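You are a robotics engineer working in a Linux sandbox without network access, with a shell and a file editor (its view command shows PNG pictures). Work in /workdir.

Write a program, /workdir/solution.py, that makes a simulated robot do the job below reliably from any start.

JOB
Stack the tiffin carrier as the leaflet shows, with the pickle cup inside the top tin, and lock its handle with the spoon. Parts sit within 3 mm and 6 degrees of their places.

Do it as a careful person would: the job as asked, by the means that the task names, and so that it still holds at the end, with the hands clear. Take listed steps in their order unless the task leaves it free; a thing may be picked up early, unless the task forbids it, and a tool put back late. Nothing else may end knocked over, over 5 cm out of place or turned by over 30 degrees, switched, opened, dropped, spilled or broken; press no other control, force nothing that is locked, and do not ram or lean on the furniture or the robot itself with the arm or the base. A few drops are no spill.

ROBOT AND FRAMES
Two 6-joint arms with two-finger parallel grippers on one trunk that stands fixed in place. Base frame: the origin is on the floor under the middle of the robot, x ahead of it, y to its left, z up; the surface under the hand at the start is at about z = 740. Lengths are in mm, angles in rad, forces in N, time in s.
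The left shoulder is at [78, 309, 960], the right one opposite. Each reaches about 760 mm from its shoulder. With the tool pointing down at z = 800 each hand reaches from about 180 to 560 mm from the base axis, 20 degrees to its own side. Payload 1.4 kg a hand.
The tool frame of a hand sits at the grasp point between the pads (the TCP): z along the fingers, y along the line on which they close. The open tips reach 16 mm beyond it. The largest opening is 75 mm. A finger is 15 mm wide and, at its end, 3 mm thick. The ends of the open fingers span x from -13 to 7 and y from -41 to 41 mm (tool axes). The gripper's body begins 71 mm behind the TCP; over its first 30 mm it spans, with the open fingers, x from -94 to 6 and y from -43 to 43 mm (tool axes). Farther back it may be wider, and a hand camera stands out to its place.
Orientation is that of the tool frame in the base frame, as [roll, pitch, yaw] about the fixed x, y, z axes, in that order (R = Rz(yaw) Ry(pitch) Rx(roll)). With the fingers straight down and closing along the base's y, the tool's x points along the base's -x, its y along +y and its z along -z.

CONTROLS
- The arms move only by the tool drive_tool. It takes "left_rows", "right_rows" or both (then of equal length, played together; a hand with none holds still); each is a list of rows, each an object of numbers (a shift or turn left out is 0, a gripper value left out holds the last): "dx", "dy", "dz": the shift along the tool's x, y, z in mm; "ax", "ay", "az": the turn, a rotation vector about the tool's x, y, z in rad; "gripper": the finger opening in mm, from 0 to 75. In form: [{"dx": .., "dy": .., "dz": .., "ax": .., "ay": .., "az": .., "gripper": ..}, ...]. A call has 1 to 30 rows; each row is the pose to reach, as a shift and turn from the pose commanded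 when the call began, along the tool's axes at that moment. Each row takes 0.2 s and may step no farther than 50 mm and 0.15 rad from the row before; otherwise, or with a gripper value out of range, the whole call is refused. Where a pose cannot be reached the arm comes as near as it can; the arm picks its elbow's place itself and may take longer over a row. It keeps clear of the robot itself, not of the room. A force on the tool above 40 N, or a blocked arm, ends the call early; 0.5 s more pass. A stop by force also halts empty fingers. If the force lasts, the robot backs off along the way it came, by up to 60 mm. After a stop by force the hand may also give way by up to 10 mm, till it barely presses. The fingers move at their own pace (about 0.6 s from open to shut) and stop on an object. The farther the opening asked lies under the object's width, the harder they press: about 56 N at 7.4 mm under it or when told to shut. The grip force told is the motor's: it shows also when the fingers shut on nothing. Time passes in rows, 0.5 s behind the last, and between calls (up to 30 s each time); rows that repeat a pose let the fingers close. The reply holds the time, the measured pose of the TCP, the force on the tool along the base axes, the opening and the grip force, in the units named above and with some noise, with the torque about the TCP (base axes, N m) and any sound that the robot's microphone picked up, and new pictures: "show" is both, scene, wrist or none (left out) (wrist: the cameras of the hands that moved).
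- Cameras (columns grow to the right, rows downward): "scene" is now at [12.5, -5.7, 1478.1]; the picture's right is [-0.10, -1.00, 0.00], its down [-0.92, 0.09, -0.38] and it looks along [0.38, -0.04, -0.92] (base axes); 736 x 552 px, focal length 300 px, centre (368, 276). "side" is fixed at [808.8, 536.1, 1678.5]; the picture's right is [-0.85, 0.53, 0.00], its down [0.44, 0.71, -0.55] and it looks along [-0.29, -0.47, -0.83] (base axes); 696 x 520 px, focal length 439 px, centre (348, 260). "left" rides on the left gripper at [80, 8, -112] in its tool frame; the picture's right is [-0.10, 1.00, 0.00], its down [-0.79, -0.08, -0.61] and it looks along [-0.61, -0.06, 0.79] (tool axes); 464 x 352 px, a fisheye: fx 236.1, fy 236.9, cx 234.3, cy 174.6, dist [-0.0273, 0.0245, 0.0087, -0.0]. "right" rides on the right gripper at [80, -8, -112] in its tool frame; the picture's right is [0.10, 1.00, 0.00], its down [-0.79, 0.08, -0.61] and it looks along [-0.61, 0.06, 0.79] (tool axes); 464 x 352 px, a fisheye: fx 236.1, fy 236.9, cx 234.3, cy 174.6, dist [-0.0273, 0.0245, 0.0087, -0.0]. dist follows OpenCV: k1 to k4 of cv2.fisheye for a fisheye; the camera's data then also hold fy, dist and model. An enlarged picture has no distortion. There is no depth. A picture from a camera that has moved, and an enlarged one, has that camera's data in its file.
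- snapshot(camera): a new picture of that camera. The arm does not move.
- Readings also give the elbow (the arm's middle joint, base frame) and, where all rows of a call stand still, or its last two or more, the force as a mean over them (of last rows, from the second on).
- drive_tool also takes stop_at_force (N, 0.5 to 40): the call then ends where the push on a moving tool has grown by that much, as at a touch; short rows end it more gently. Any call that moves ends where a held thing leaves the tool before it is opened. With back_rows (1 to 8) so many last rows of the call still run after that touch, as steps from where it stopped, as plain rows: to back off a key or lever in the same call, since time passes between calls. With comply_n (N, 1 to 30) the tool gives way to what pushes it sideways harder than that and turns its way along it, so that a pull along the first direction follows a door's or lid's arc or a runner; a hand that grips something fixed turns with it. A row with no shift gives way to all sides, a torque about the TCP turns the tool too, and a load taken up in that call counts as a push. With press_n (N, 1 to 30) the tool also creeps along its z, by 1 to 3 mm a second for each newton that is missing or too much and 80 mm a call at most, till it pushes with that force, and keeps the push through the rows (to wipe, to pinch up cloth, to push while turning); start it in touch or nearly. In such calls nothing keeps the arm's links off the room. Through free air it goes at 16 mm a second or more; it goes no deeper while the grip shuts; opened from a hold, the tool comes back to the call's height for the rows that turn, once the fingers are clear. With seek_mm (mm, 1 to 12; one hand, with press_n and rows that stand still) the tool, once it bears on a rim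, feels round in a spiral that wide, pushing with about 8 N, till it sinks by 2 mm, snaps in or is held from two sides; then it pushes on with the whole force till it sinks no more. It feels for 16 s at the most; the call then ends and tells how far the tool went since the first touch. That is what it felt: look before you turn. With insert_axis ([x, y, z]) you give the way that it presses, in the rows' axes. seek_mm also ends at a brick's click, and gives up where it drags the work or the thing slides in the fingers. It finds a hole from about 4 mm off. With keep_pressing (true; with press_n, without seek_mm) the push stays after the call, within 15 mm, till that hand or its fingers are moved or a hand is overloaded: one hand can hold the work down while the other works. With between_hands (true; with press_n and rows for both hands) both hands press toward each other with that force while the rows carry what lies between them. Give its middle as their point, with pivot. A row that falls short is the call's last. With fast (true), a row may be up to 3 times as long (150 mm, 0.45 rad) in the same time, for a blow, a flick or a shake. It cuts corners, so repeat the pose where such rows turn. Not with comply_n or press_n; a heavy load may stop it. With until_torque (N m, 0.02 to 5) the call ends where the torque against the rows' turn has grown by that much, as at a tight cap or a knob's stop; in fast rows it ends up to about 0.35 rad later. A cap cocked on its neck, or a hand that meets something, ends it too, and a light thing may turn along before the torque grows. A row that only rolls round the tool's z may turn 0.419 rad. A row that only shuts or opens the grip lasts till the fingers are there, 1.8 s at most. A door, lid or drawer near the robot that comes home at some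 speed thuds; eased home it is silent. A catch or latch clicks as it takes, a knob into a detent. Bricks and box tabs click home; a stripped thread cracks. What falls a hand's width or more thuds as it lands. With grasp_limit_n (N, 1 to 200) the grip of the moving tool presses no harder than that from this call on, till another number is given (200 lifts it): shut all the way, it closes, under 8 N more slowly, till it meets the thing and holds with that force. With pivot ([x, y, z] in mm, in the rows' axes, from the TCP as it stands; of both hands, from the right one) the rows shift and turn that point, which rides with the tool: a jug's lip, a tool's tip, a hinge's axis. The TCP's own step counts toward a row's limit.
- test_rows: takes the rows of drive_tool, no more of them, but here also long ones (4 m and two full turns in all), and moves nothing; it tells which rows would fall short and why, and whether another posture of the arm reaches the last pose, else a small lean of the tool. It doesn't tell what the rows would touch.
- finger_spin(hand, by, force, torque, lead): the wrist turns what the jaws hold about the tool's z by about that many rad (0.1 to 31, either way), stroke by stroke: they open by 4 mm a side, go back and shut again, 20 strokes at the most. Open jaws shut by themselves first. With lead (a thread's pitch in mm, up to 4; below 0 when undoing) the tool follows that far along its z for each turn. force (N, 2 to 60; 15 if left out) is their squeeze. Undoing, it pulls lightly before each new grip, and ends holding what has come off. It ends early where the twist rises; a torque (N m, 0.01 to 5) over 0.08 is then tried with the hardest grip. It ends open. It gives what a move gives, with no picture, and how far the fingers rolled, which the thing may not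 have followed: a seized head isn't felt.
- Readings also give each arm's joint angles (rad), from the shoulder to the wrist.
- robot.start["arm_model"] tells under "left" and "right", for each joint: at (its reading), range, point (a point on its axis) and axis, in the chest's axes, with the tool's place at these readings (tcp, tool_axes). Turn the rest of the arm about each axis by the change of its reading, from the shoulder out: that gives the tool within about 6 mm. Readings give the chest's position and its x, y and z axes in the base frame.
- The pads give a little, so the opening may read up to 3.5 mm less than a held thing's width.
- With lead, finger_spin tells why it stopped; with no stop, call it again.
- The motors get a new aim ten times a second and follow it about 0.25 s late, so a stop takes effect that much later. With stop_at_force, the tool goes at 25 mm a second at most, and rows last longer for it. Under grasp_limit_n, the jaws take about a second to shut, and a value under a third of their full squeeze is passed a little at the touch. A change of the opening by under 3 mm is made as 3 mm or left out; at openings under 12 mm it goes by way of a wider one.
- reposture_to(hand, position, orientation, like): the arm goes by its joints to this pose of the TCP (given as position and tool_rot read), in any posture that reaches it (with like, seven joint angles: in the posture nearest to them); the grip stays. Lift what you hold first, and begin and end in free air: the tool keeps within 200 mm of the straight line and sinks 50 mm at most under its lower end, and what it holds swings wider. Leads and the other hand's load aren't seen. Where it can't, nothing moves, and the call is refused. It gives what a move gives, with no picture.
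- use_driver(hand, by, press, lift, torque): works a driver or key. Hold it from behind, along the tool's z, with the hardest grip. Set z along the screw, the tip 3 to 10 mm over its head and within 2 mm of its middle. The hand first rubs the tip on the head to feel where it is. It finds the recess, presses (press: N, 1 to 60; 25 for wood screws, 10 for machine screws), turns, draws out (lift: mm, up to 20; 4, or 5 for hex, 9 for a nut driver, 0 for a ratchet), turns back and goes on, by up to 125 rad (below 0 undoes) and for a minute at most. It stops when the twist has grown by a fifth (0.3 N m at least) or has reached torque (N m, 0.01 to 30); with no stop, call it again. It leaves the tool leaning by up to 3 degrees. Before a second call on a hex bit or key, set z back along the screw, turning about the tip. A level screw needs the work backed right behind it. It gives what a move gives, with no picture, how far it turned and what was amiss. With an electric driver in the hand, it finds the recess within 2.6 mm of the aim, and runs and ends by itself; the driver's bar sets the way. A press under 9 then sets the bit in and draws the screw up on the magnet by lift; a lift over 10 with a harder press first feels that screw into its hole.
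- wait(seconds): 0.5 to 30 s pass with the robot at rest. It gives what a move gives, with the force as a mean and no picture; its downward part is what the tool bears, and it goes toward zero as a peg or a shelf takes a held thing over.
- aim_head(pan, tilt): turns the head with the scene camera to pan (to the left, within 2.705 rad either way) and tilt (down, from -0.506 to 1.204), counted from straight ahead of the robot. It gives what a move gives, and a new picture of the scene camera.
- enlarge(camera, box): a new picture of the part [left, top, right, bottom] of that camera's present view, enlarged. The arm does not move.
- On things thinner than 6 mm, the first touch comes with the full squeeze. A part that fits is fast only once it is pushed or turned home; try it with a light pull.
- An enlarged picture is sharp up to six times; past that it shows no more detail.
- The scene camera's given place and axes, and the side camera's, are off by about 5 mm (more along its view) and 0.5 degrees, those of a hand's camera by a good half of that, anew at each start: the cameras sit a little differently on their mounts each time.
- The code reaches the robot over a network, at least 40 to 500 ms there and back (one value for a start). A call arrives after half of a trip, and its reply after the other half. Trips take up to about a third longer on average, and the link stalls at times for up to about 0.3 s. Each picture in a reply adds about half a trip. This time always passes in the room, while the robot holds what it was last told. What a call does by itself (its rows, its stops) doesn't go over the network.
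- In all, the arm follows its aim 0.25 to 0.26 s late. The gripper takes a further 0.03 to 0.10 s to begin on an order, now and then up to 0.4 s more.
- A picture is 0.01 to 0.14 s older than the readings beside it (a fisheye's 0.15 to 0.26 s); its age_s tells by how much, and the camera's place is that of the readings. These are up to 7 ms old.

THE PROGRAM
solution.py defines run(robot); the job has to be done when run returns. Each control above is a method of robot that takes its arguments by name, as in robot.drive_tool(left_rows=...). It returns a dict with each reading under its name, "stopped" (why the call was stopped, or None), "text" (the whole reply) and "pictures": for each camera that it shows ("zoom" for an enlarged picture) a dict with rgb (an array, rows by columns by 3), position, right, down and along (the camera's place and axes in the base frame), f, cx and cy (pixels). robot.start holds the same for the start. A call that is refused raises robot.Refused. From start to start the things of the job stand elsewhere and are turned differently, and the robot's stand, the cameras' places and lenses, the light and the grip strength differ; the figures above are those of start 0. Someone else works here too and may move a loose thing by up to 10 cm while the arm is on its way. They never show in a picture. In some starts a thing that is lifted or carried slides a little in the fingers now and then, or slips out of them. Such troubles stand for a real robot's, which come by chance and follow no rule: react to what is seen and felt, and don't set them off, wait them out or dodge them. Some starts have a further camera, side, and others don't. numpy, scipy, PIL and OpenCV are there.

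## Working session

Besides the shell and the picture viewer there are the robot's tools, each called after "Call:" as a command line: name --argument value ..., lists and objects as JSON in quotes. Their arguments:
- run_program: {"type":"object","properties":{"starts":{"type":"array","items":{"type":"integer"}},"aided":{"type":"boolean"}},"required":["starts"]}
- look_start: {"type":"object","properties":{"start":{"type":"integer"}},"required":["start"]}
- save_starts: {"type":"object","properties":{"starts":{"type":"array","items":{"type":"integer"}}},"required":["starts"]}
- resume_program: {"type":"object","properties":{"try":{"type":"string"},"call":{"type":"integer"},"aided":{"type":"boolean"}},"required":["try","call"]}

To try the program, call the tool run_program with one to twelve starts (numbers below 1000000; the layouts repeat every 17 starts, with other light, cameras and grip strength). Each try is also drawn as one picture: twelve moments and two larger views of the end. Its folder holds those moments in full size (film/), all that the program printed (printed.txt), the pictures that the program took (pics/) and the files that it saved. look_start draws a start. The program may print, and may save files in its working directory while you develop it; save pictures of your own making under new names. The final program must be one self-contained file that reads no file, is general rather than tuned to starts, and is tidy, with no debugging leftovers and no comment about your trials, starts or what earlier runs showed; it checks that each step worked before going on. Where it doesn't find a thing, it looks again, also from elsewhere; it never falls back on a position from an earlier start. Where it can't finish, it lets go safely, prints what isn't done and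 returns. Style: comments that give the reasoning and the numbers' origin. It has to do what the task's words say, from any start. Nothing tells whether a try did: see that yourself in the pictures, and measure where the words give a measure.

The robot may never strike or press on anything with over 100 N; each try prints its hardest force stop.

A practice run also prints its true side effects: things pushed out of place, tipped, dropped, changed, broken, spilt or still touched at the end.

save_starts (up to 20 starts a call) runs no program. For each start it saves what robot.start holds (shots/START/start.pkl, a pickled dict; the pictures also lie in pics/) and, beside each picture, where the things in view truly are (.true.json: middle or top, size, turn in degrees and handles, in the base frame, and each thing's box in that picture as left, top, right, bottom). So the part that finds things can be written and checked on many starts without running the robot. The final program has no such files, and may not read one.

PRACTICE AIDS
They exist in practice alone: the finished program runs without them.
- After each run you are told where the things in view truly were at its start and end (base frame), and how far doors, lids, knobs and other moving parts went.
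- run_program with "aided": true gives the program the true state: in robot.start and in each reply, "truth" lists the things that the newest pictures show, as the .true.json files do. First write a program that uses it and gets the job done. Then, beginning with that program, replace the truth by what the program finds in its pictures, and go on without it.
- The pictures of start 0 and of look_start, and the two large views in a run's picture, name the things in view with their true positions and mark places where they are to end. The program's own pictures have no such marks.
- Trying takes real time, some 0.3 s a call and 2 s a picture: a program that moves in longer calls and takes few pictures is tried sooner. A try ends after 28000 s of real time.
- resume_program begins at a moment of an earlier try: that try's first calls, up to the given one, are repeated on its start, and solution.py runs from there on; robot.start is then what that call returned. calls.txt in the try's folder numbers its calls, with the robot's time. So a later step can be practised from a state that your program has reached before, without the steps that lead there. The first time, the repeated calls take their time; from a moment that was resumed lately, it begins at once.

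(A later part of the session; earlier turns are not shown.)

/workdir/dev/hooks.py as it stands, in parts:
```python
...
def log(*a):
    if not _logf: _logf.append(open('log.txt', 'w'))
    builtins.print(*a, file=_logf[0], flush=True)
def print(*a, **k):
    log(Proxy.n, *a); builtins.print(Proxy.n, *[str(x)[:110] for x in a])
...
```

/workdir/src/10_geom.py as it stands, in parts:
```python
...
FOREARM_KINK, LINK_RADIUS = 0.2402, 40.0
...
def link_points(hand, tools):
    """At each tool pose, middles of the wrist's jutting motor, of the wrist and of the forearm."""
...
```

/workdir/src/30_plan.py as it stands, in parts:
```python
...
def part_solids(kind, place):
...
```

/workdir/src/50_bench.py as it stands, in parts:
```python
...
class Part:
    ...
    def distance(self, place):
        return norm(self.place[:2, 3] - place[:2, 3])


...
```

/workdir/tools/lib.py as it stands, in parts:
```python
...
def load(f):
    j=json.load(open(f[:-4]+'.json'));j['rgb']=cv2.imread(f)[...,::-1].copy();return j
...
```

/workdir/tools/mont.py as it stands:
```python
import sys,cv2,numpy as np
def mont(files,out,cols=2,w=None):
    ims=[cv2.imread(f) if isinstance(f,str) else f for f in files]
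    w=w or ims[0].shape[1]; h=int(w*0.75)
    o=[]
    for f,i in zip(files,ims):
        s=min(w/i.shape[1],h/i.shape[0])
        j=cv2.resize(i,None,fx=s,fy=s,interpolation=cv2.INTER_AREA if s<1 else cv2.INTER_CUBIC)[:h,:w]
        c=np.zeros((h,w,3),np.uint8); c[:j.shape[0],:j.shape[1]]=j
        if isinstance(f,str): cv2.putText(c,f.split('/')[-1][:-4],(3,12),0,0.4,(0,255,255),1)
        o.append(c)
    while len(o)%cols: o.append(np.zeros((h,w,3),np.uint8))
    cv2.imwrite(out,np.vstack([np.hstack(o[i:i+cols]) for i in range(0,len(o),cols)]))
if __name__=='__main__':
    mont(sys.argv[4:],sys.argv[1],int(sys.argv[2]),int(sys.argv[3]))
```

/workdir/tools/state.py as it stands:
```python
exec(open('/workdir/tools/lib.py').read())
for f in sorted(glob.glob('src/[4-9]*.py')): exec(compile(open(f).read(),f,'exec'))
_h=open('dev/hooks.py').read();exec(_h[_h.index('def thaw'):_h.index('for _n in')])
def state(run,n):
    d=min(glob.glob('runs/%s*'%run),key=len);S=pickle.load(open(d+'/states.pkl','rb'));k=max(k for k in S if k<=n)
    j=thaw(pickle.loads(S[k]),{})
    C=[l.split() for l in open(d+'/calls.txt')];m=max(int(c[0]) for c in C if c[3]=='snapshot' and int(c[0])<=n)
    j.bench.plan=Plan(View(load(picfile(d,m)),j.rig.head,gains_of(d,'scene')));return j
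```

```bash
cd /workdir; cat src/40_arm.py
```

```text
# ------------------------------------------------------------------- robot


class Setback(Exception):
    """A step didn't go as planned; the job looks again and tries anew."""


class Load:
    """A part in a hand: its kind, its grasp, its pose in tool axes, and how to get rid of it."""

    def __init__(self, kind, grasp, origin, reading):
        self.kind, self.grasp = kind, grasp
        self.in_hand = inv(grasp.tool)
        self.origin = origin  # where it was taken; None once it had better stay where it is
        self.origin_reading = reading


class Arm:
    """One arm: turns poses into rows, and lands where it should in spite of joint friction.

    A pose has three forms: the aim that is commanded, the reading of the motors, and where
    the tool truly is by the last picture.
    """

    # Friction makes each joint trail its aim by about this dead band, and move in small
    # jumps. Aims that swing through the band and die away centre the joints, to about 0.5 mm
    # at the tool. The elbow swings against the shoulder, so the tool itself barely stirs.
    DEAD_BAND = np.array([3.5, 9, 7, 4, 4, 4]) / 1000
    SWINGS = np.outer([2.6, -2.2, 1.85, -1.55, 1.3, -1.1, 0.9, -0.75, 0],
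                      DEAD_BAND * [1, 1, -1, 1, 1, 1])
    STIFFNESS = np.array([80, 80, 80, 10, 10, 10]) * 1000.0  # N mm per rad, from force and give

    def __init__(self, rig, hand):
        self.rig, self.hand, self.load = rig, hand, None
        self.aim, self.aim_is_sure = self.reading, True
        self.sag = np.zeros(6)  # aim less reading, by joint, with the friction centred
        self.shift, self.skew = np.zeros(3), np.zeros(3)  # true pose less reading
        self.mount = inv(self.reading) @ camera_place(rig.lenses[hand])
        self.way_out = None  # the reading to back out to, while the tool can't simply be lifted

    @property
    def reading(self):
        reply = self.rig.reply
        return pose(reply[self.hand + "_position"],
                    Rotation.from_euler("xyz", reply[self.hand + "_tool_rot"]).as_matrix())

    @property
    def tool(self):
        return pose(self.reading[:3, 3] + self.shift, rot(self.skew) @ self.reading[:3, :3])

    @property
    def opening(self):
        return self.rig.reply[self.hand + "_opening"]

    @property
    def holds(self):
        return bool(self.load) and self.opening > self.load.grasp.width / 2

    @property
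    def force(self):
        return np.array(self.rig.reply[self.hand + "_wrist_force"])

    def seen_at(self, tool):
        """Takes this as the true pose, if the readings can be that far off; tells if so."""
        shift, skew = offset(self.reading, tool)
        credible = norm(shift[:2]) < 45 and abs(shift[2]) < 33 and norm(skew) < 14 * DEG
        if credible:
            self.shift, self.skew = shift, skew
        return credible

    def reading_for(self, tool, share=1.0):
        return pose(tool[:3, 3] - share * self.shift, rot(-share * self.skew) @ tool[:3, :3])

    def bodies(self, fingers_only=False):
        bodies = [apply(self.tool, body) for body in gripper_bodies(self.opening, fingers_only)]
        return bodies if fingers_only else bodies + link_bodies(self.hand, self.reading)

    def rows_for(self, aims):
        return [dict(zip(("dx", "dy", "dz", "ax", "ay", "az"),
                         np.r_[step[:3, 3], rotvec(step[:3, :3])].tolist()))
                for step in inv(self.aim) @ aims]

    def past_plate(self, aims):
        """The aims, moved farther off the robot's plate if its own check wouldn't pass them."""
        choices = [aims] + [off_plate(aims, self.opening, margin) for margin in (4.5, 6, 8, 12)]
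        for choice in [] if np.allclose(aims, choices[-1]) else choices:
            reply = self.rig.robot.test_rows(**{self.hand + "_rows": self.rows_for(choice)})
            if "would meet" not in reply["text"]:
                return choice
        return aims

    def play(self, aims, opening=None, **options):
        """Runs through aims, a row each; returns why it ended early, or None."""
        for first in range(0, len(aims), 30):
            batch = self.past_plate(np.array(aims[first:first + 30]))
            rows = self.rows_for(batch)
            if opening is not None:
                rows[0]["gripper"] = float(opening)
            reply = self.rig.robot.drive_tool(**{self.hand + "_rows": rows}, **options)
            start, self.aim, self.rig.reply = self.aim, batch[-1], reply
            if reply["stopped"] or "out of reach" in reply["text"]:
                self.aim, self.aim_is_sure = self.reading, False
                # A stop resets the aim; where the robot shuns itself, it stays where it got to.
                short = re.search(r"row (\d+): the arm would meet.*?short by ([\d.]+)",
                                  reply["text"])
                if short and not reply["stopped"]:
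                    before, row = [start, *batch][int(short[1]) - 1:][:2]
                    length = max(norm(offset(before, row)[0]), float(short[2]), 0.1)
                    self.aim = between(row, before, float(short[2]) / length)
                return reply["stopped"] or "out of reach"
        return None

    def aims_at(self, joints):
        return off_plate(tools_at(self.hand, np.clip(joints + self.sag, JOINT_LOW, JOINT_HIGH)),
                         self.opening)

    def follow(self, readings, stride, **options):
        """Moves so that the readings follow a chain; returns why it ended early, or None."""
        joints = joints_for(self.hand, np.array([self.reading, *readings]))
        # Each joint is led by its dead band, or the tool would swerve as they set off in turn.
        rates = np.diff(joints, axis=0) * len(readings)
        aims = self.aims_at(joints[1:] + 0.9 * self.DEAD_BAND * np.clip(rates / 0.004, -1, 1))
        rows = paced(np.array([self.aim, *aims]), stride)
        return self.play(rows + rows[-1:], **options)  # the last row lets it arrive

    def insist(self, stopped):
        if stopped:
            raise Setback(f"the {self.hand} arm was stopped: {stopped}")

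    def reaches(self, reading):
        """Whether the joints, held within their ranges, bring the tool near this pose."""
        joints = np.clip(joints_for(self.hand, reading), JOINT_LOW, JOINT_HIGH)
        return apart(tools_at(self.hand, joints)[0], reading) < 5

    def glide(self, tool, stride=10, slack=np.inf, loose=Z):
        """A straight move of the true tool, then settling till it reads within slack.

        Where no slack is asked for, it goes only as far as the arm reaches.
        """
        goal = self.reading_for(tool)
        if slack < np.inf and not self.reaches(goal):
            raise Setback(f"the {self.hand} arm doesn't reach so far")
        chain = list(itertools.takewhile(self.reaches, straight(self.reading, goal)))
        if chain and (apart(self.reading, goal) > 3 or slack == np.inf):
            self.insist(self.follow(chain, stride))
        joints = joints_for(self.hand, goal)
        for _ in range(3):
            if apart(self.reading, goal, loose) < slack:
                break
            self.insist(self.play(self.aims_at(joints + self.SWINGS)))
            # The limit keeps the aim from creeping on and on where the tool bears on something.
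            aimed, reached = joints_for(self.hand, np.array([self.aim, self.reading])) - joints
            self.sag = np.clip(aimed - 0.5 * reached, -0.022, 0.022)

    def press_down(self, force):
        """Bears down with this force, and lets up again.

        Each joint's aim is set ahead by as much as the force bends it, so nothing pushes sideways.
        """
        joints = joints_for(self.hand, self.reading)
        heights = tools_at(self.hand, joints + 1e-4 * np.eye(7, 6))[:, 2, 3]
        give = (heights[6] - heights[:6]) / 1e-4 / self.STIFFNESS
        eased, asked = self.aim, 0.0

        def ramp(to):
            levels = np.linspace(asked, to, int(abs(to - asked) / 2.5) + 2)[1:]
            return tools_at(self.hand,
                            joints_for(self.hand, eased) + np.outer([*levels, to, to, to], give))

        for _ in range(4):
            missing = force - self.force[2]
            if missing < 1.5 or asked > 1.3 * force or self.play(ramp(asked + 0.8 * missing)):
                break
            asked += 0.8 * missing
        self.insist(self.play(paced(np.array([self.aim, eased]), 6) + [eased] * 2))

    def back_out(self):
        way_out, self.way_out = self.way_out, None
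        if way_out is not None:
            self.insist(self.follow(straight(self.reading, way_out), 10))

    def rise_to(self, height):
        """Goes straight up. After a stop the aim is uncertain, so it is set anew in free air."""
        self.glide(shifted(self.tool, Z * max(height - self.tool[2, 3], 0)))
        if not self.aim_is_sure:
            aim, reply = self.aims_at(joints_for(self.hand, self.reading))[0], self.rig.reply
            self.rig.reply = self.rig.robot.reposture_to(
                hand=self.hand, position=aim[:3, 3].tolist(),
                orientation=Rotation.from_matrix(aim[:3, :3]).as_euler("xyz").tolist(),
                like=reply[self.hand + "_joint angles"])
            self.aim, self.aim_is_sure = aim, True

    def travel(self, tool, solids, opening=None):
        """A long move round the obstacles. The error seen at its start fades on the way."""
        if opening and abs(opening - self.opening) > 3:
            self.grip(opening)  # the robot keeps clear of itself by the opening it sets out with
        width, load = self.opening, self.load
        balls = laden_balls(width, load.kind, load.in_hand) if load else gripper_balls(width)
        chain = route(self.hand, self.tool, tool, balls, solids)
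        if chain is None:
            raise Setback(f"no free way for the {self.hand} arm")
        along = effort(chain)
        shares = np.clip(1 - along / max(along[-1], 400), 0, 1)
        readings = [self.reading_for(*pair) for pair in zip(chain, shares)]
        self.shift, self.skew = self.shift * shares[-1], self.skew * shares[-1]
        self.sag *= 0.5  # much of it belongs to the posture that is left behind
        self.insist(self.follow(readings, 25 if load else 40))

    def grip(self, opening, **options):
        self.play([self.aim] * 3, opening, **options)

    def measure_mount(self):
        """Finds where the hand's camera sits, by the open fingertips; tells if it did."""
        view = self.rig.enlarged(self.hand, apply(self.tool, corners((0, 0, -10), (5, 55, 26))), 6)
        fit = locate("fingers", self.tool, view, 14, spreads(10, 10, 0.2, 0.2), turn=0)
        if fit.share > 0.6:
            self.mount = inv(fit.place) @ view.place
        return fit.share > 0.9


class Rig:
    """The robot: its arms, its last readings, and enlarged views from its cameras."""

    def __init__(self, robot):
        self.robot, self.reply = robot, robot.start
        self.lenses = {name: robot.snapshot(camera=name)["pictures"][name]
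                       for name in ("scene", *ARM_FOOT)}
        self.gains = {name: white_balance(lens) for name, lens in self.lenses.items()}
        self.arms = {hand: Arm(self, hand) for hand in ARM_FOOT}
        self.head = camera_place(self.lenses["scene"])

    def overview(self):
        reply = self.robot.snapshot(camera="scene")
        return View(reply["pictures"]["scene"], self.head, self.gains["scene"])

    def camera(self, name):
        return self.head if name == "scene" else self.arms[name].tool @ self.arms[name].mount

    def enlarged(self, name, points, margin):
        """A view that holds the points with margin mm round them."""
        lens = self.lenses[name]
        local = apply(inv(self.camera(name)), points)
        local = (local[:, None] + margin * np.array([X, -X, Y, -Y])).reshape(-1, 3)
        if name == "scene":
            offsets = local[:, :2] / local[:, 2:]
        else:  # the fisheye's radius grows with the angle, to within a percent
            offsets = unit(local[:, :2]) * np.arctan2(norm(local[:, :2]), local[:, 2])[:, None]
        pixels = offsets * lens["f"] + [lens["cx"], lens["cy"]]
        size = np.array(lens["rgb"].shape[1::-1])
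        # Undone, the fisheye's outermost columns would swamp the rest of the picture.
        border = np.array([0 if name == "scene" else 30, 0])
        low = np.clip(pixels.min(axis=0), border, size - border - 40)
        high = np.clip(pixels.max(axis=0), low + 40, size - border)
        reply = self.robot.enlarge(camera=name, box=np.r_[low, high].tolist())
        return View(reply["pictures"]["zoom"], self.camera(name), self.gains[name])
```

```bash
cd /workdir; grep -l "blocked" runs/*/printed.txt; grep -h "blocked" runs/*/printed.txt | cut -c1-200 | sort | uniq -c; cat tools/t_links.py; cat tools/t_wrist.py; ls runs/062_start282/pics | head -40; ls runs/062_start282/film
```

```text
runs/009_start2/printed.txt
runs/034_start0/printed.txt
runs/034_start2/printed.txt
runs/044_start107/printed.txt
runs/062_start282/printed.txt
      1 332 Trying again: the right arm was stopped: stopped in row 9 (right hand): the arm was blocked (hand on something outside); the
      1 362 Trying again: the right arm was stopped: stopped in row 9 (right hand): the arm was blocked (hand on something outside); the
      1 382 Trying again: the right arm was stopped: stopped in row 7 (right hand): the arm was blocked (hand on something outside); the
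      1 412 Not done, as the right arm was stopped: stopped in row 9 (right hand): the arm was blocked (hand on something 
      1 600 Trying again: the left arm was stopped: stopped in row 5 (left hand): the arm was blocked; the commanded pose is now the mea
      1 623 Trying again: the left arm was stopped: stopped in row 4 (left hand): the arm was blocked; the commanded pose is now the mea
      1 623 Trying again: the right arm was stopped: stopped in row 5 (right hand): the arm was blocked; the commanded pose is now the m
      1 689 Trying again: the left arm was stopped: stopped in row 4 (left hand): the arm was blocked; the commanded pose is now the mea
      1 710 Trying again: the right arm was stopped: stopped in row 5 (right hand): the arm was blocked; the commanded pose is now the m
      1 774 Trying again: the right arm was stopped: stopped in row 5 (right hand): the arm was blocked; the commanded pose is now the m
      1 Trying again: the left arm was stopped: stopped in row 2 (left hand): the arm was blocked; the commanded pose is now the measured one
      1 stopped in row 18 (right hand): the arm was blocked; the commanded pose is now the measured one
exec(open('/workdir/tools/lib.py').read())
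ims=[]
for run,n in (('034_start0',75),('034_start9',457),('034_start4',512)):
    d,L=logs(run);e=[e for e in L if e['n']==n and 'fit' in e][0];s=[s for s in L if s['who']=='seen' and s['n']>=n and s['hand']=='right' or s['who']=='seen' and s['n']==n]
    v=logview(d,e);im=np.clip(v.rgb[...,::-1]*1.2,0,255).astype(np.uint8).copy()
    if s and s[0]['n']<=n+1:
      s=s[0]
      for b in link_balls(s['hand'],s['reading'][None])[0]: cv2.circle(im,v.project(b[:3]).astype(int),int(b[3]*v.scale_at(b[:3])),(0,255,0),1)
    ims.append(im)
S=pickle.load(open('shots/0/start.pkl','rb'))
for cam in('side','scene'):
    p=S['pictures'][cam];v=View(p,camera_place(p));im=cv2.resize(p['rgb'][...,::-1].copy(),None,fx=2,fy=2)
    for h in ARM_FOOT:
        T=pose(S[h+'_position'],Rotation.from_euler('xyz',S[h+'_tool_rot']).as_matrix())
        for b in link_balls(h,T[None])[0]: cv2.circle(im,(2*v.project(b[:3])).astype(int),int(2*b[3]*v.scale_at(b[:3])),(0,255,0),1)
    ims.append(im)
mont([ims[0],ims[2],ims[3],ims[4]],'view/a.png',2,760)
exec(open('/workdir/tools/lib.py').read())
ims=[]
for s in (0,3,5,7):
    st=pickle.load(open('shots/%d/start.pkl'%s,'rb'))
    for cam in ('scene','side'):
        if cam not in st['pictures']: continue
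        p=st['pictures'][cam];v=View(p,camera_place(p))
        for h in ('right',) if cam=='scene' else ('left','right'):
            T=pose(st[h+'_position'],Rotation.from_euler('xyz',st[h+'_tool_rot']).as_matrix())
            P=link_points(h,T[None])[0];k=4
            W=apply(T,WRIST_IN_TOOL[None])[0];q=joints_for(h,T);pitch=q[3]+q[1]+q[2]+FOREARM_KINK-np.pi
            o=rot(Z*q[0])@rot(Y*pitch)@X
            im=cv2.resize(np.clip(v.rgb[...,::-1]*1.5,0,255).astype(np.uint8),None,fx=k,fy=k,interpolation=cv2.INTER_CUBIC)
            def ball(q,r,c): cv2.circle(im,tuple((v.project(q)*k+k/2).astype(int).tolist()),int(r*v.scale_at(q)*k),c,1)
            A=pose(W,rot(Z*q[0])@rot(Y*(pitch+np.pi/2)))
            for z in (40,85):
                cv2.polylines(im,[(v.project(apply(A,ring(30,z,0)[:,:3]))*k+k/2).astype(np.int32)],True,(0,0,255),1)
            for b in moved_balls(T,gripper_balls(75)): ball(b[:3],b[3],(0,255,0))
            c=crop(im,v,np.vstack([P[:2],T[None,:3,3]]),k,int(100*v.scale_at(P[0])*k))
            if min(c.shape[:2])>50: ims.append(c)
mont(ims[:6],'view/a.png',3,520)
000_left.json
000_left.png
000_right.json
000_right.png
000_scene.json
000_scene.png
000_side.json
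000_side.png
001_scene.json
001_scene.png
002_left.json
002_left.png
003_right.json
003_right.png
004_scene.json
004_scene.png
005_zoom.json
005_zoom.png
007_zoom.json
007_zoom.png
010_scene.json
010_scene.png
011_zoom.json
011_zoom.png
012_zoom.json
012_zoom.png
013_zoom.json
013_zoom.png
014_zoom.json
014_zoom.png
015_scene.json
015_scene.png
016_zoom.json
016_zoom.png
017_zoom.json
017_zoom.png
018_zoom.json
018_zoom.png
019_zoom.json
019_zoom.png
00_0s.png
01_20s.png
02_70s.png
03_122s.png
04_190s.png
05_293s.png
06_402s.png
07_516s.png
08_629s.png
09_721s.png
10_873s.png
11_1033s.png
```

```bash
cd /workdir; cat tools/lib.py; cat dev/hooks.py; ls shots | head -50 | tr '\n' ' '
```

```text
import pickle,json,time,glob,sys,os
os.chdir('/workdir')
for f in sorted(glob.glob('src/[1-3]*.py')): exec(compile(open(f).read(),f,'exec'))
np.set_printoptions(precision=1,suppress=True,linewidth=190)
sys.path.insert(0,'tools')
from mont import mont
def load(f):
    j=json.load(open(f[:-4]+'.json'));j['rgb']=cv2.imread(f)[...,::-1].copy();return j
def view_of(f):
    p=load(f);return View(p,camera_place(p),white_balance(p))
def overlay(view,kind,place,bodies=(),im=None,k=1,col=(0,255,0)):
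    if im is None:
        im=np.clip(view.rgb[...,::-1]*1.2,0,255).astype(np.uint8).copy()
        if k!=1: im=cv2.resize(im,None,fx=k,fy=k,interpolation=cv2.INTER_CUBIC)
    d=Drawn(kind,place,view,bodies)
    for p,a in zip(d.pixels,d.along):
        q=lambda x:tuple(np.rint(((x+.5)*k-.5)*16).astype(int).tolist())
        cv2.line(im,q(p-a*.6),q(p+a*.6),col,1,cv2.LINE_AA,4)
    return im
def cal(kind):
    return [(P,View(load(f),C),f) for k,P,f,C in pickle.load(open('tools/cal.pkl','rb')) if k==kind]
FLAT=(50,50,.01,1e-4,1e-4,.3)
def crop(im,view,pts,k=1,m=10):
    p=view.project(pts)*k;a=np.maximum(p.min(0)-m,0).astype(int);b=(p.max(0)+m).astype(int);return im[a[1]:b[1],a[0]:b[0]]
def sharp_score(kind,C,spread=FLAT):
    s=0
    for P,v,*b in C:
        b=b[0] if b and not isinstance(b[0],str) else []
        fit=refine(kind,P,[(v,b)],spread,(1.6,1.0,.8));d=Drawn(kind,fit.place,v,b);sc=v.scale_at(d.points.mean(0))
        o,h=find_steps(v,d,1.2*sc);s+=np.mean((h>0)/(1+(o/sc/.3)**2))
    return s/len(C)
def tune(kind,make,p,C,spread=FLAT,steps=(.6,.3,.15)):
    def ev(p):
        EDGES[kind]=lambda eye:make(eye,**p);return sharp_score(kind,C,spread)
    best=ev(p);print(round(best,3))
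    for st in steps:
        for rep in range(3):
            ch=False
            for k in p:
                for sg in(1,-1):
                    moved=False
                    while True:
                        q={**p,k:round(p[k]+sg*st,2)};e=ev(q)
                        if e>best+1e-4: best,p,ch,moved=e,q,True,True
                        else: break
                    if moved: break
            if not ch: break
    print(round(best,3),p);ev(p);return p
def logs(run):
    d=min(glob.glob('runs/%s*'%run),key=len);return d,pickle.load(open(d+'/log.pkl','rb'))
def logview(d,e): return View(load('%s/pics/%03d_zoom.png'%(d,e['n'])),e['cam'])
def hid(e,P): return [apply(P,b) for b in e['k'].get('riders',())]+list(e['k'].get('bodies',()))
def plot(series,w=600,h=450,title=''):
    im=np.full((h,w,3),255,np.uint8);A=np.vstack([np.c_[x,y] for x,y in series]);lo,hi=A.min(0),A.max(0);hi=hi+1e-9
    f=lambda p:(((p-lo)/(hi-lo)*[w-60,50-h])+[45,h-25]).astype(np.int32)
    for ax in(0,1):
        st=10**np.floor(np.log10((hi-lo)[ax]/2));st*=1 if (hi-lo)[ax]/st<10 else 2
        for g in np.arange(np.ceil(lo[ax]/st)*st,hi[ax],st):
            a,b=lo.copy(),hi.copy();a[ax]=b[ax]=g;cv2.line(im,f(a),f(b),(220,220,220));cv2.putText(im,'%g'%round(g,4),f(a)+([-8,15] if ax==0 else [-40,4]),0,.4,(0,0,0))
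    for (x,y),c in zip(series,itertools.cycle([(200,0,0),(0,150,0),(0,0,220),(0,150,200),(150,0,150)])):
        P=f(np.c_[x,y]);cv2.polylines(im,[P],False,c,1,cv2.LINE_AA)
        for p in P: cv2.circle(im,p,2,c,-1)
    cv2.putText(im,title,(60,16),0,.5,(0,0,0));return im
def picfile(d,n):
    C=[l.split() for l in open(d+'/calls.txt')];C=[int(c[0]) for c in C if c[3] in('enlarge','snapshot','aim_head')]
    F=sorted((f for f in glob.glob(d+'/pics/*.png') if '/000_' not in f),key=lambda f:int(f.split('/')[-1].split('_')[0]));return F[C.index(n)-len(C)]
_G={}
def gains_of(d,cam):
    if (d,cam) not in _G:
        f=sorted(glob.glob(d+'/pics/00?_%s.png'%cam));_G[d,cam]=white_balance(load(f[0])) if f else 1
    return _G[d,cam]
def which_cam(d,e):
    if e['cam'][2,3]>1300: return 'scene'
    if e['who']=='stereo': return 'left'
    if d not in _G: _G[d]=[x for x in pickle.load(open(d+'/log.pkl','rb')) if x['who']=='seen']
    return min(_G[d],key=lambda x:abs(x['n']-e['n'])+abs(norm(x['reading'][:3,3]-e['cam'][:3,3])-138)/10)['hand']
def logview(d,e): return View(load(picfile(d,e['n'])),e['cam'],gains_of(d,which_cam(d,e)))


# DEV HOOKS
import pickle, time, traceback, sys, builtins, base64
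np.set_printoptions(precision=1, suppress=True, linewidth=200)
LOG = []; STATES = {}; _logf = []
def log(*a):
    if not _logf: _logf.append(open('log.txt', 'w'))
    builtins.print(*a, file=_logf[0], flush=True)
def print(*a, **k):
    log(Proxy.n, *a); builtins.print(Proxy.n, *[str(x)[:110] for x in a])
class Proxy:
    n = 0; t = 0.0; last = None; F = np.zeros(3); truth = {}
    def __init__(s, r): s.r = r; s.start = r.start; s.Refused = r.Refused
    def __getattr__(s, k):
        f = getattr(s.r, k)
        def g(**a):
            out = f(**a); Proxy.n += 1; Proxy.last = out if k != 'test_rows' else Proxy.last
            if out.get('time'): Proxy.t = out['time']
            if k == 'test_rows': log('   test', Proxy.n, out['text'][:150].replace('\n', ' | '))
            if k == 'reposture_to': log('   reposture', Proxy.n, np.array(a['position']), out[a['hand'] + '_position'], out['stopped'])
            if k == 'drive_tool':
                h = 'left' if 'left_rows' in a else 'right'
                Proxy.F = np.array(out[h + '_wrist_force'])
                odd = [l for l in out['text'].split('\n') if 'out of reach' in l or not l.startswith(('left', 'right', 'chest', 'head', 'time', 'stops so far'))]
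                if out['stopped'] or odd: log('   !!', Proxy.n, out['stopped'], odd)
                if norm(Proxy.F) > 12: log('   force', Proxy.n, Proxy.F, out[h + '_position'])
            return out
        return g
NAMES = {'tiffin frame': 'frame', 'tiffin tin': 'tin', 'tin lid': 'lid', 'pickle cup': 'cup', 'carrying handle': 'handle', 'locking spoon': 'spoon'}
def true_of(kind, place):
    kind = kind.split()[0]
    T = [t for t in (Proxy.last or {}).get('truth') or [] if NAMES.get(t['name']) == kind]
    if not T: return ''
    t = min(T, key=lambda t: norm(np.array(t['centre']) - place[:3, 3] - Z * HEIGHT[kind] / 2))
    return 'T %d %d %.0f y%d t%d' % (*t['centre'][:2], t['centre'][2] - t['size'][2] / 2 * (kind != 'spoon'), t['yaw'], t['tilt'])
def note(who, kind, guess, view, fit, a=(), k={}):
    LOG.append(dict(n=getattr(view, 'n', Proxy.n), who=who, kind=kind, guess=guess, cam=view.place, a=a, k=k, fit=fit.place, share=fit.share, truth=(Proxy.last or {}).get('truth')))
    d, r = offset(guess, fit.place)
    log(' %3d %-10s %-6s %.2f/%.2f %s t%.1f y%.0f d%s r%s F%s %s' % (Proxy.n, who, kind, fit.share, fit.seen, fit.place[:3, 3], tilt_of(fit.place) / DEG, yaw_of(fit.place) / DEG, d, r / DEG, np.rint(Proxy.F).astype(int), true_of(kind, fit.place)))
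_locate = locate
def locate(kind, guess, view, span, spread=FREE, turn=8 * DEG, riders=(), bodies=()):
    fit = _locate(kind, guess, view, span, spread, turn, riders, bodies)
    fr = sys._getframe(1)
    while fr.f_code.co_name in ('<genexpr>', 'likeliest', 'locate_rolled'): fr = fr.f_back
    note(fr.f_code.co_name, kind, guess, view, fit, (span, spread, turn), dict(riders=riders, bodies=bodies))
    return fit
_triangulate = triangulate
def triangulate(place, sights, span, spread):
    fit = _triangulate(place, sights, span, spread)
    note('stereo', 'spoon', place, sights[1][1], fit, (span, spread), dict(bodies=sights[1][2]))
    if JOB:
        P = inv(JOB[0].bench.spoon_seat()) @ fit.place
        log('       tip', apply(P, -100 * X[None])[0], 'bowl', apply(P, BOWL * X[None])[0], 'rot', rotvec(P[:3, :3]) / DEG, 'shown %.0f' % shank_shown(fit.place[None], *sights[1][1:])[0])
    return fit
JOB = []
def after(cls, name, f):
    o = getattr(cls, name)
    def g(*a, **k):
        r = o(*a, **k); f(r, *a, **k); return r
    setattr(cls, name, g)
def before(cls, name, f):
    o = getattr(cls, name)
    def g(*a, **k):
        f(*a, **k); return o(*a, **k)
    setattr(cls, name, g)
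SUMMARY = []
before(Job, "achieve", lambda s, *a: JOB.insert(0, s))
def _take(s, m, *a, **k):
    SUMMARY.append('%s@%d' % (m.part.kind[:3], Proxy.n))
    log('TAKE', Proxy.n, 't=%.0f' % Proxy.t, m.part.kind, m.hand, m.part.place[:3, 3], '->', m.goal[:3, 3], 'lean %.0f cost %.1f' % (m.grasp.family[1] / DEG, m.cost), np.array(m.grasp.family[0]))
before(Job, 'close_on', _take)
after(Rig, 'enlarged', lambda r, *a, **k: setattr(r, 'n', Proxy.n))
after(Arm, 'grip', lambda r, s, o, **k: log('   grip', Proxy.n, o, '->', s.opening, 'shift', s.shift, 'skew', s.skew / DEG, 'sag', s.sag * 1000, 'F', Proxy.F))
after(Arm, 'seen_at', lambda r, s, t: LOG.append(dict(n=Proxy.n, who='seen', hand=s.hand, reading=s.reading, tool=t, load=s.load and s.load.kind)))
after(Job, 'sight_load', lambda r, s, arm: log('     in hand off', *[v * k for v, k in zip(offset(inv(arm.load.grasp.tool), arm.load.in_hand), (1, 1 / DEG))]))
before(Bench, 'accept', lambda s, p, *a, **k: log('SEATED?', Proxy.n, len(s.layers), p.kind, *[v * k for v, k in zip(offset(s.seat(), p.place), (1, 1 / DEG))]))
after(Bench, 'accept', lambda r, s, p, *a, **k: (SUMMARY.append('ok' if r else 'NO'), log('   ->', r)))
def freeze(o, memo):
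    if isinstance(o, (Plan, Proxy)): return None
    if isinstance(o, dict): return {k: (('shape', v.shape) if k == 'rgb' else freeze(v, memo)) for k, v in o.items() if k not in ('pictures', 'truth')}
    if isinstance(o, list): return [freeze(v, memo) for v in o]
    if type(o).__name__ in globals() and hasattr(o, '__dict__'):
        if id(o) not in memo:
            memo[id(o)] = d = {'__c': type(o).__name__}; d.update(freeze(o.__dict__, memo))
        return memo[id(o)]
    return o
def thaw(o, memo):
    if isinstance(o, list): return [thaw(v, memo) for v in o]
    if not isinstance(o, dict): return o
    if '__c' not in o: return {k: (np.zeros(v[1], np.uint8) if k == 'rgb' else thaw(v, memo)) for k, v in o.items()}
    if id(o) not in memo:
        c = globals()[o['__c']]; memo[id(o)] = x = c.__new__(c); x.__dict__.update({k: thaw(v, memo) for k, v in o.items() if k != '__c'})
    return memo[id(o)]
for _n in ('add_layer', 'lock'):
    if hasattr(Job, _n): before(Job, _n, lambda s, *a: STATES.__setitem__(Proxy.n, pickle.dumps(freeze(s, {}))))
def revive(robot, blob, n):
    job = thaw(pickle.loads(base64.b64decode(blob)), {}); job.rig.robot = robot; Proxy.n = n
    if not hasattr(job.rig, 'gains'): job.rig.gains = dict(scene=1, left=1, right=1)
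    job.bench.plan = Plan(job.rig.overview()); return job
_run = run
def run(robot):
    try: _run(Proxy(robot))
    except Exception: builtins.print(traceback.format_exc()[-700:]); log(traceback.format_exc())
    pickle.dump(LOG, open('log.pkl', 'wb')); pickle.dump(STATES, open('states.pkl', 'wb'))
    builtins.print(' '.join(SUMMARY), 'cpu %.0f' % time.process_time())
0 1 10 1000 11 12 13 14 15 16 17 18 19 2 20 21 22 23 24 25 26 27 28 29 3 30 31 32 33 4 5 5001 6 7 70002 8 9 
```

```bash
cd /workdir; cat > tools/t_motor.py <<'E'
exec(open('/workdir/tools/state.py').read())
rows=[]
for d in sorted(glob.glob('runs/0[456]*')):
    if not os.path.exists(d+'/states.pkl') or int(d[5:8])<46: continue
    L=pickle.load(open(d+'/log.pkl','rb'))
    fr=[e for e in L if e.get('kind')=='frame' and e['who'] in('find_frame','watch','examine','first_survey') and e['share']>.6]
    for e in L:
        if e['who']!='seen' or e['load']=='frame': continue
        f=[x for x in fr if x['n']<=e['n']]
        if not f: continue
        S=part_solids('frame',f[-1]['fit'])[1:]
        g=[np.min([s.distance(link_points(e['hand'],e[k][None])[0])-LINK_RADIUS for s in S],axis=0) for k in('tool','reading')]
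        rows.append((g[0].min(),g[0].argmin(),g[1].min(),d[5:],e['n'],e['hand'],e['load'],e['tool'][:3,3].round()))
rows.sort(key=lambda r:r[0]);seen=set()
print(len(rows),len({r[3] for r in rows}))
for r in rows:
    if r[3] not in seen and len(seen)<30: seen.add(r[3]);print('true %.0f link %d read %.0f'%r[:3],*r[3:])
E
python3 tools/t_motor.py; cat shots/10/pics/000_scene.true.json 2>/dev/null | head -80; ls shots/10 shots/10/pics
```

```text
17699 133
true 6 link 0 read 24 057_start236 521 right None [233.  -5. 813.]
true 7 link 0 read 24 050_start151 550 right None [236. -19. 813.]
true 7 link 0 read 24 053_start185 478 right None [237. -17. 814.]
true 8 link 0 read 4 055_start214 38 left None [283.  21. 788.]
true 9 link 0 read -0 060_start265 36 left None [287.  22. 789.]
true 11 link 0 read 1 055_start197 34 right None [275.  22. 787.]
true 13 link 0 read 7 053_start180 35 right None [277.  21. 787.]
true 13 link 0 read 10 046_start129 31 left None [281.  16. 789.]
true 14 link 0 read -7 057_start231 42 right None [278.  21. 788.]
true 15 link 1 read 4 046_start128 426 right None [215.  68. 787.]
true 15 link 0 read 16 058_start248 34 left None [280.  21. 789.]
true 16 link 0 read 31 056_start219 540 right None [233.   1. 813.]
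true 17 link 0 read 9 052_start166 395 right None [198. -21. 788.]
true 17 link 0 read 10 052_start163 34 left None [286.  20. 788.]
true 17 link 0 read 8 055_start200 487 right None [202. -23. 788.]
true 18 link 0 read 20 055_start202 461 right None [214.  -6. 809.]
true 18 link 1 read 50 050_start161 577 right None [238. 131. 809.]
true 18 link 1 read 21 054_start197 67 left tin [445.  38. 796.]
true 19 link 1 read 42 048_start144 586 right None [233. 139. 809.]
true 20 link 1 read 21 046_start130 181 left tin [401.  16. 794.]
true 20 link 1 read 20 058_start244 301 left tin [ 414. -188.  798.]
true 21 link 1 read 20 056_start216 91 left tin [409.  20. 796.]
true 22 link 0 read 12 054_start196 420 right None [216.  71. 787.]
true 22 link 0 read 28 060_start242 33 right None [278. -59. 786.]
true 23 link 1 read 19 046_start125 262 left tin [ 418. -187.  794.]
true 23 link 0 read 16 056_start217 398 right None [202. -25. 791.]
true 23 link 0 read 28 057_start223 75 right None [383.  64. 788.]
true 24 link 1 read 30 046_start127 153 left tin [406.   3. 797.]
true 24 link 1 read 28 060_start266 142 left tin [401.  21. 800.]
true 24 link 1 read 22 058_start261 289 left tin [ 415. -187.  790.]
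{"time_s": 0.0, "things": [{"name": "tiffin frame", "centre": [404.0, 7.0, 829.0], "size": [120.0, 120.0, 177.0], "yaw": -95.0, "tilt": 0, "foot_top_z": [740.0, 917.0], "box": [368, 234, 419, 285]}, {"name": "tiffin tin", "centre": [520.0, 186.0, 764.0], "size": [128.0, 110.0, 48.0], "yaw": -118.0, "tilt": 0, "foot_top_z": [740.0, 788.0], "box": [328, 224, 353, 237]}, {"name": "tin lid", "centre": [312.0, 173.0, 750.0], "size": [110.0, 110.0, 20.0], "yaw": -92.0, "tilt": 0, "foot_top_z": [740.0, 760.0], "box": [303, 264, 344, 302]}, {"name": "tiffin tin", "centre": [586.0, -75.0, 764.0], "size": [128.0, 110.0, 48.0], "yaw": 104.0, "tilt": 0, "foot_top_z": [740.0, 788.0], "box": [404, 194, 448, 232]}, {"name": "tin lid", "centre": [340.0, -147.0, 750.0], "size": [110.0, 110.0, 20.0], "yaw": -79.0, "tilt": 0, "foot_top_z": [740.0, 760.0], "box": [422, 273, 464, 312]}, {"name": "tiffin tin", "centre": [366.0, 466.0, 764.0], "size": [128.0, 110.0, 48.0], "yaw": -42.0, "tilt": 0, "foot_top_z": [740.0, 788.0], "box": [219, 228, 250, 269]}, {"name": "tin lid", "centre": [364.0, -316.0, 750.0], "size": [110.0, 110.0, 20.0], "yaw": 48.0, "tilt": 0, "foot_top_z": [740.0, 760.0], "box": [486, 275, 529, 314]}, {"name": "pickle cup", "centre": [316.0, 278.0, 752.0], "size": [46.0, 45.0, 23.0], "yaw": -176.0, "tilt": 0, "foot_top_z": [740.0, 763.0], "box": [278, 267, 296, 285]}, {"name": "carrying handle", "centre": [285.0, 20.0, 763.0], "size": [142.0, 64.0, 46.0], "yaw": -90.0, "tilt": 0, "foot_top_z": [740.0, 786.0], "box": [351, 286, 405, 315]}, {"name": "locking spoon", "centre": [194.0, -52.0, 761.0], "size": [200.0, 28.0, 8.0], "yaw": -75.0, "tilt": 15, "foot_top_z": [754.0, 768.0], "box": [386, 331, 441, 342]}, {"name": "spoon rest", "centre": [193.0, -47.0, 752.0], "size": [100.0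, 40.0, 24.0], "yaw": -75.0, "tilt": 0, "foot_top_z": [740.0, 764.0], "box": [378, 330, 420, 346]}]}shots/10:
pics
start.pkl

shots/10/pics:
000_left.json
000_left.png
000_left.true.json
000_right.json
000_right.png
000_right.true.json
000_scene.json
000_scene.png
000_scene.true.json
000_side.json
000_side.png
000_side.true.json
```

```bash
cd /workdir; cat tools/plan_all.sh; cat tools/t_plan.py; cat tools/t_site.py; cat tools/t_spare.py; nproc; free -g | head -2
```

```text
#!/bin/bash
cd /workdir; (python3 tools/t_plan.py 0 1 2 3 4 5 6 7 8 2>&1 | tail -9 > /tmp/a1 &  python3 tools/t_plan.py 9 10 11 12 13 14 15 16 2>&1 | tail -8 > /tmp/a2; wait); cat /tmp/a1 /tmp/a2
exec(open('/workdir/tools/lib.py').read())
for f in sorted(glob.glob('src/[4-9]*.py')): exec(compile(open(f).read(),f,'exec'))
N={'tiffin frame':'frame','tiffin tin':'tin','tin lid':'lid','pickle cup':'cup','carrying handle':'handle','locking spoon':'spoon'}
class FR:
    def __init__(s,p): s.p=p;s.head=camera_place(p);s.arms={'left':None,'right':None}
    def overview(s): return View(s.p,s.head)
def mkjob(i):
    s=pickle.load(open(f'shots/{i}/start.pkl','rb'));T=json.load(open(f'shots/{i}/pics/000_scene.true.json'))['things']
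    j=Job.__new__(Job);j.tried=[];j.rig=FR(s['pictures']['scene']);j.arms=j.rig.arms;b=j.bench=Bench(j.rig)
    for f in glob.glob(f'shots/{i}/pics/*.true.json')+glob.glob(f'shots/{i+17}/pics/*.true.json'):
        for t in json.load(open(f))['things']:
            k=N.get(t['name'])
            if k:
                p=Part(k,level((*t['centre'][:2],740),t['yaw']*DEG)@(ON_REST if k=='spoon' else np.eye(4)))
                if k=='frame': b.frame=p;p.place=matched(k,p.place,b.facing_head(p.place[:3,3]))
                elif all(q.distance(p.place)>5 for q in b.loose): b.loose.append(p)
    b.note_rest()
    for near,_,r,l in b.plan.tall_things(b.table):
        if near>560 and l-r>380 and l>200: b.fixtures.append(block(near,2000,r,l,TABLE,TABLE+280))
    return j
def parkpose(j,h):
    side=np.sign(ARM_FOOT[h][1]);sw=side*np.arcsin(np.clip((abs(j.bench.table[3 if side>0 else 2])-335)/304,.2,.9))
    return pose(ARM_FOOT[h]+rot(Z*sw)@(200,0,30),tool_axes(sw,0))
def show(j,m):
    b=j.bench;g=m.grasp;P=parkpose(j,m.hand);T=m.part.place@g.tool;B=gripper_balls(g.opening);G=shifted(m.goal,m.stops[0][0])@g.tool
    r=[route(m.hand,P,T@g.way_in[0],B,b.solids()),route(m.hand,shifted(T,Z*30),G,np.vstack([B,moved_balls(inv(g.tool),part_balls(m.part.kind))]),b.solids(m.part)),route(m.hand,G,P,B,b.solids())]
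    return '%s%s:%s%d/%.0f%s'%(m.part.kind[:3]+('(r%d,%d)'%(np.arctan2(-g.tool[2,1],-g.tool[1,1])/DEG,np.arctan2(m.goal[2,1],m.goal[2,2])/DEG) if m.part.kind=='spoon' else ''),'' if m.stacking or m.part.kind=='frame' and norm(m.goal[:3,3]-j.site[:3,3])<1 else '>(%d,%d)'%tuple(m.goal[:2,3]),m.hand[0].upper(),round(g.family[1]/DEG),m.cost,''.join('!%d'%n for n,x in enumerate(r) if x is None))
if __name__=='__main__':
  for i in map(int,sys.argv[1:]):
    t=time.time();j=mkjob(i);b=j.bench;j.site=j.choose_site();o=[]
    def carry(m):
        o.append(show(j,m));b.forget(m.part)
        if m.stacking and m.part.kind=='spoon': raise Setback('')
        if m.stacking: b.layers.append(Part(m.part.kind,inv(b.frame.place)@b.seat()))
        elif m.part is b.frame: m.part.place=matched('frame',m.goal,b.facing_head(m.goal[:3,3]))
        else: m.part.place=m.goal;b.loose.append(m.part)
    j.carry=carry;b.find_loose=lambda:None
    try:
        while len(o)<20: (j.add_layer if len(b.layers)<8 else j.lock)(False)
    except Setback as e: o.append(str(e))
    print(i,j.site[:2,3],' '.join(o),'%.0fs'%(time.time()-t),flush=True)
exec(open('/workdir/tools/lib.py').read())
L=[("tin", 3.5), ("lid", 34), ("tin", 49.5), ("lid", 80), ("tin", 95.5), ("cup", 98), ("lid", 126), ("handle", 146)]
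for n in (0,1,5,7,8):
  for hand in ('left','right')[n==8:][-1:]:
    print(n,hand);t=time.time()
    for x in range(310,540,40):
        o=''
        for y in range(200,-201,-50):
            F=level((x,y,740),np.arctan2(y,x-12)-np.pi/2)
            S=ROBOT+part_solids('frame',F)+[s for k,z in L[:n] for s in part_solids(k,shifted(F,Z*z))]
            if n<8: k,z=L[n];b=best_by_family(hand,k,shifted(F,Z*z),S,Z*(177+30-z))
            else: b=best_by_family(hand,'spoon',F@pose((36,0,155)),S,F[:3,0]*160)
            o+=' %5.1f/%-2d'%(min([c+g.cost for c,g in b.values()]+[99]),len(b))
        print(x,o)
    print(time.time()-t)
F=level((390,0,740),-np.pi/2);S=ROBOT+part_solids('frame',F)
for f,(c,g) in best_by_family('right','tin',shifted(F,Z*3.5),S,Z*200).items(): print(round(f[0][0]/DEG),f[0][1],round(f[1]/DEG),round(c,1),(F@g.tool)[:2,3],end=' | ')
exec(open('/workdir/tools/state.py').read())
import re,time
s3=open('src/30_plan.py').read();s6=open('src/60_job.py').read()
old='4 * np.exp((18 - spare) / 12) + np.maximum(18 - spare, 0)'
assert old in s3
V={'A':(s3,s6),'B':(s3.replace(old,'4 * np.exp((18 - spare) / 12) + np.maximum(28 - spare, 0) * 0.6'),s6)}
J={}
for k,s in V.items():
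    g=dict(globals()); exec(s[0],g);exec(s[1],g); J[k]=g
for d in sorted(glob.glob('runs/'+sys.argv[1])):
    t=open(d+'/log.txt').read(); seen=set()
    for m in re.finditer(r'TAKE (\d+) t=\S+ (tin|lid) \w+ \[(.*?)\] -> \[(.*?)\] lean \d+ cost ([\d.]+)',t):
        z=round(float(m[4].split()[-1]))
        if z<741 or z in seen or float(m[5])<4.5: continue
        seen.add(z); j=state(d[5:],int(m[1])); b=j.bench; j.tried=[]
        if LAYERS[len(b.layers)][0]!=m[2]: continue
        out=[]
        for k,g in J.items():
            j.__class__=g['Job']; seat=b.seat(); stops=way_down(*LAYERS[len(b.layers)]);t0=time.time()
            mv=cheapest(j.move_toward(p,seat,stops) for p in b.parts_of(m[2]))
            sp=lambda T:516*(1-np.cos(joints_for(mv.hand,T)[2]/2))
            T=shifted(mv.goal,mv.stops[0][0])@mv.grasp.tool
            out.append('%s %s %2d spare %3.0f room %.2f pick %3.0f c%4.1f %2.0fs'%('stack' if mv.stacking else 'RELAY',mv.hand[0],round(mv.grasp.lean/DEG),sp(T),joint_room(mv.hand,T),sp(mv.part.place@mv.grasp.tool@mv.grasp.way_in[0]),mv.cost,time.time()-t0))
        print(d[5:],m[2],z,' | '.join(out),'*' if out[0][:20]!=out[1][:20] else '',flush=True)
2
               total        used        free      shared  buff/cache   available
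Mem:               3           0           3           0           0           3
```

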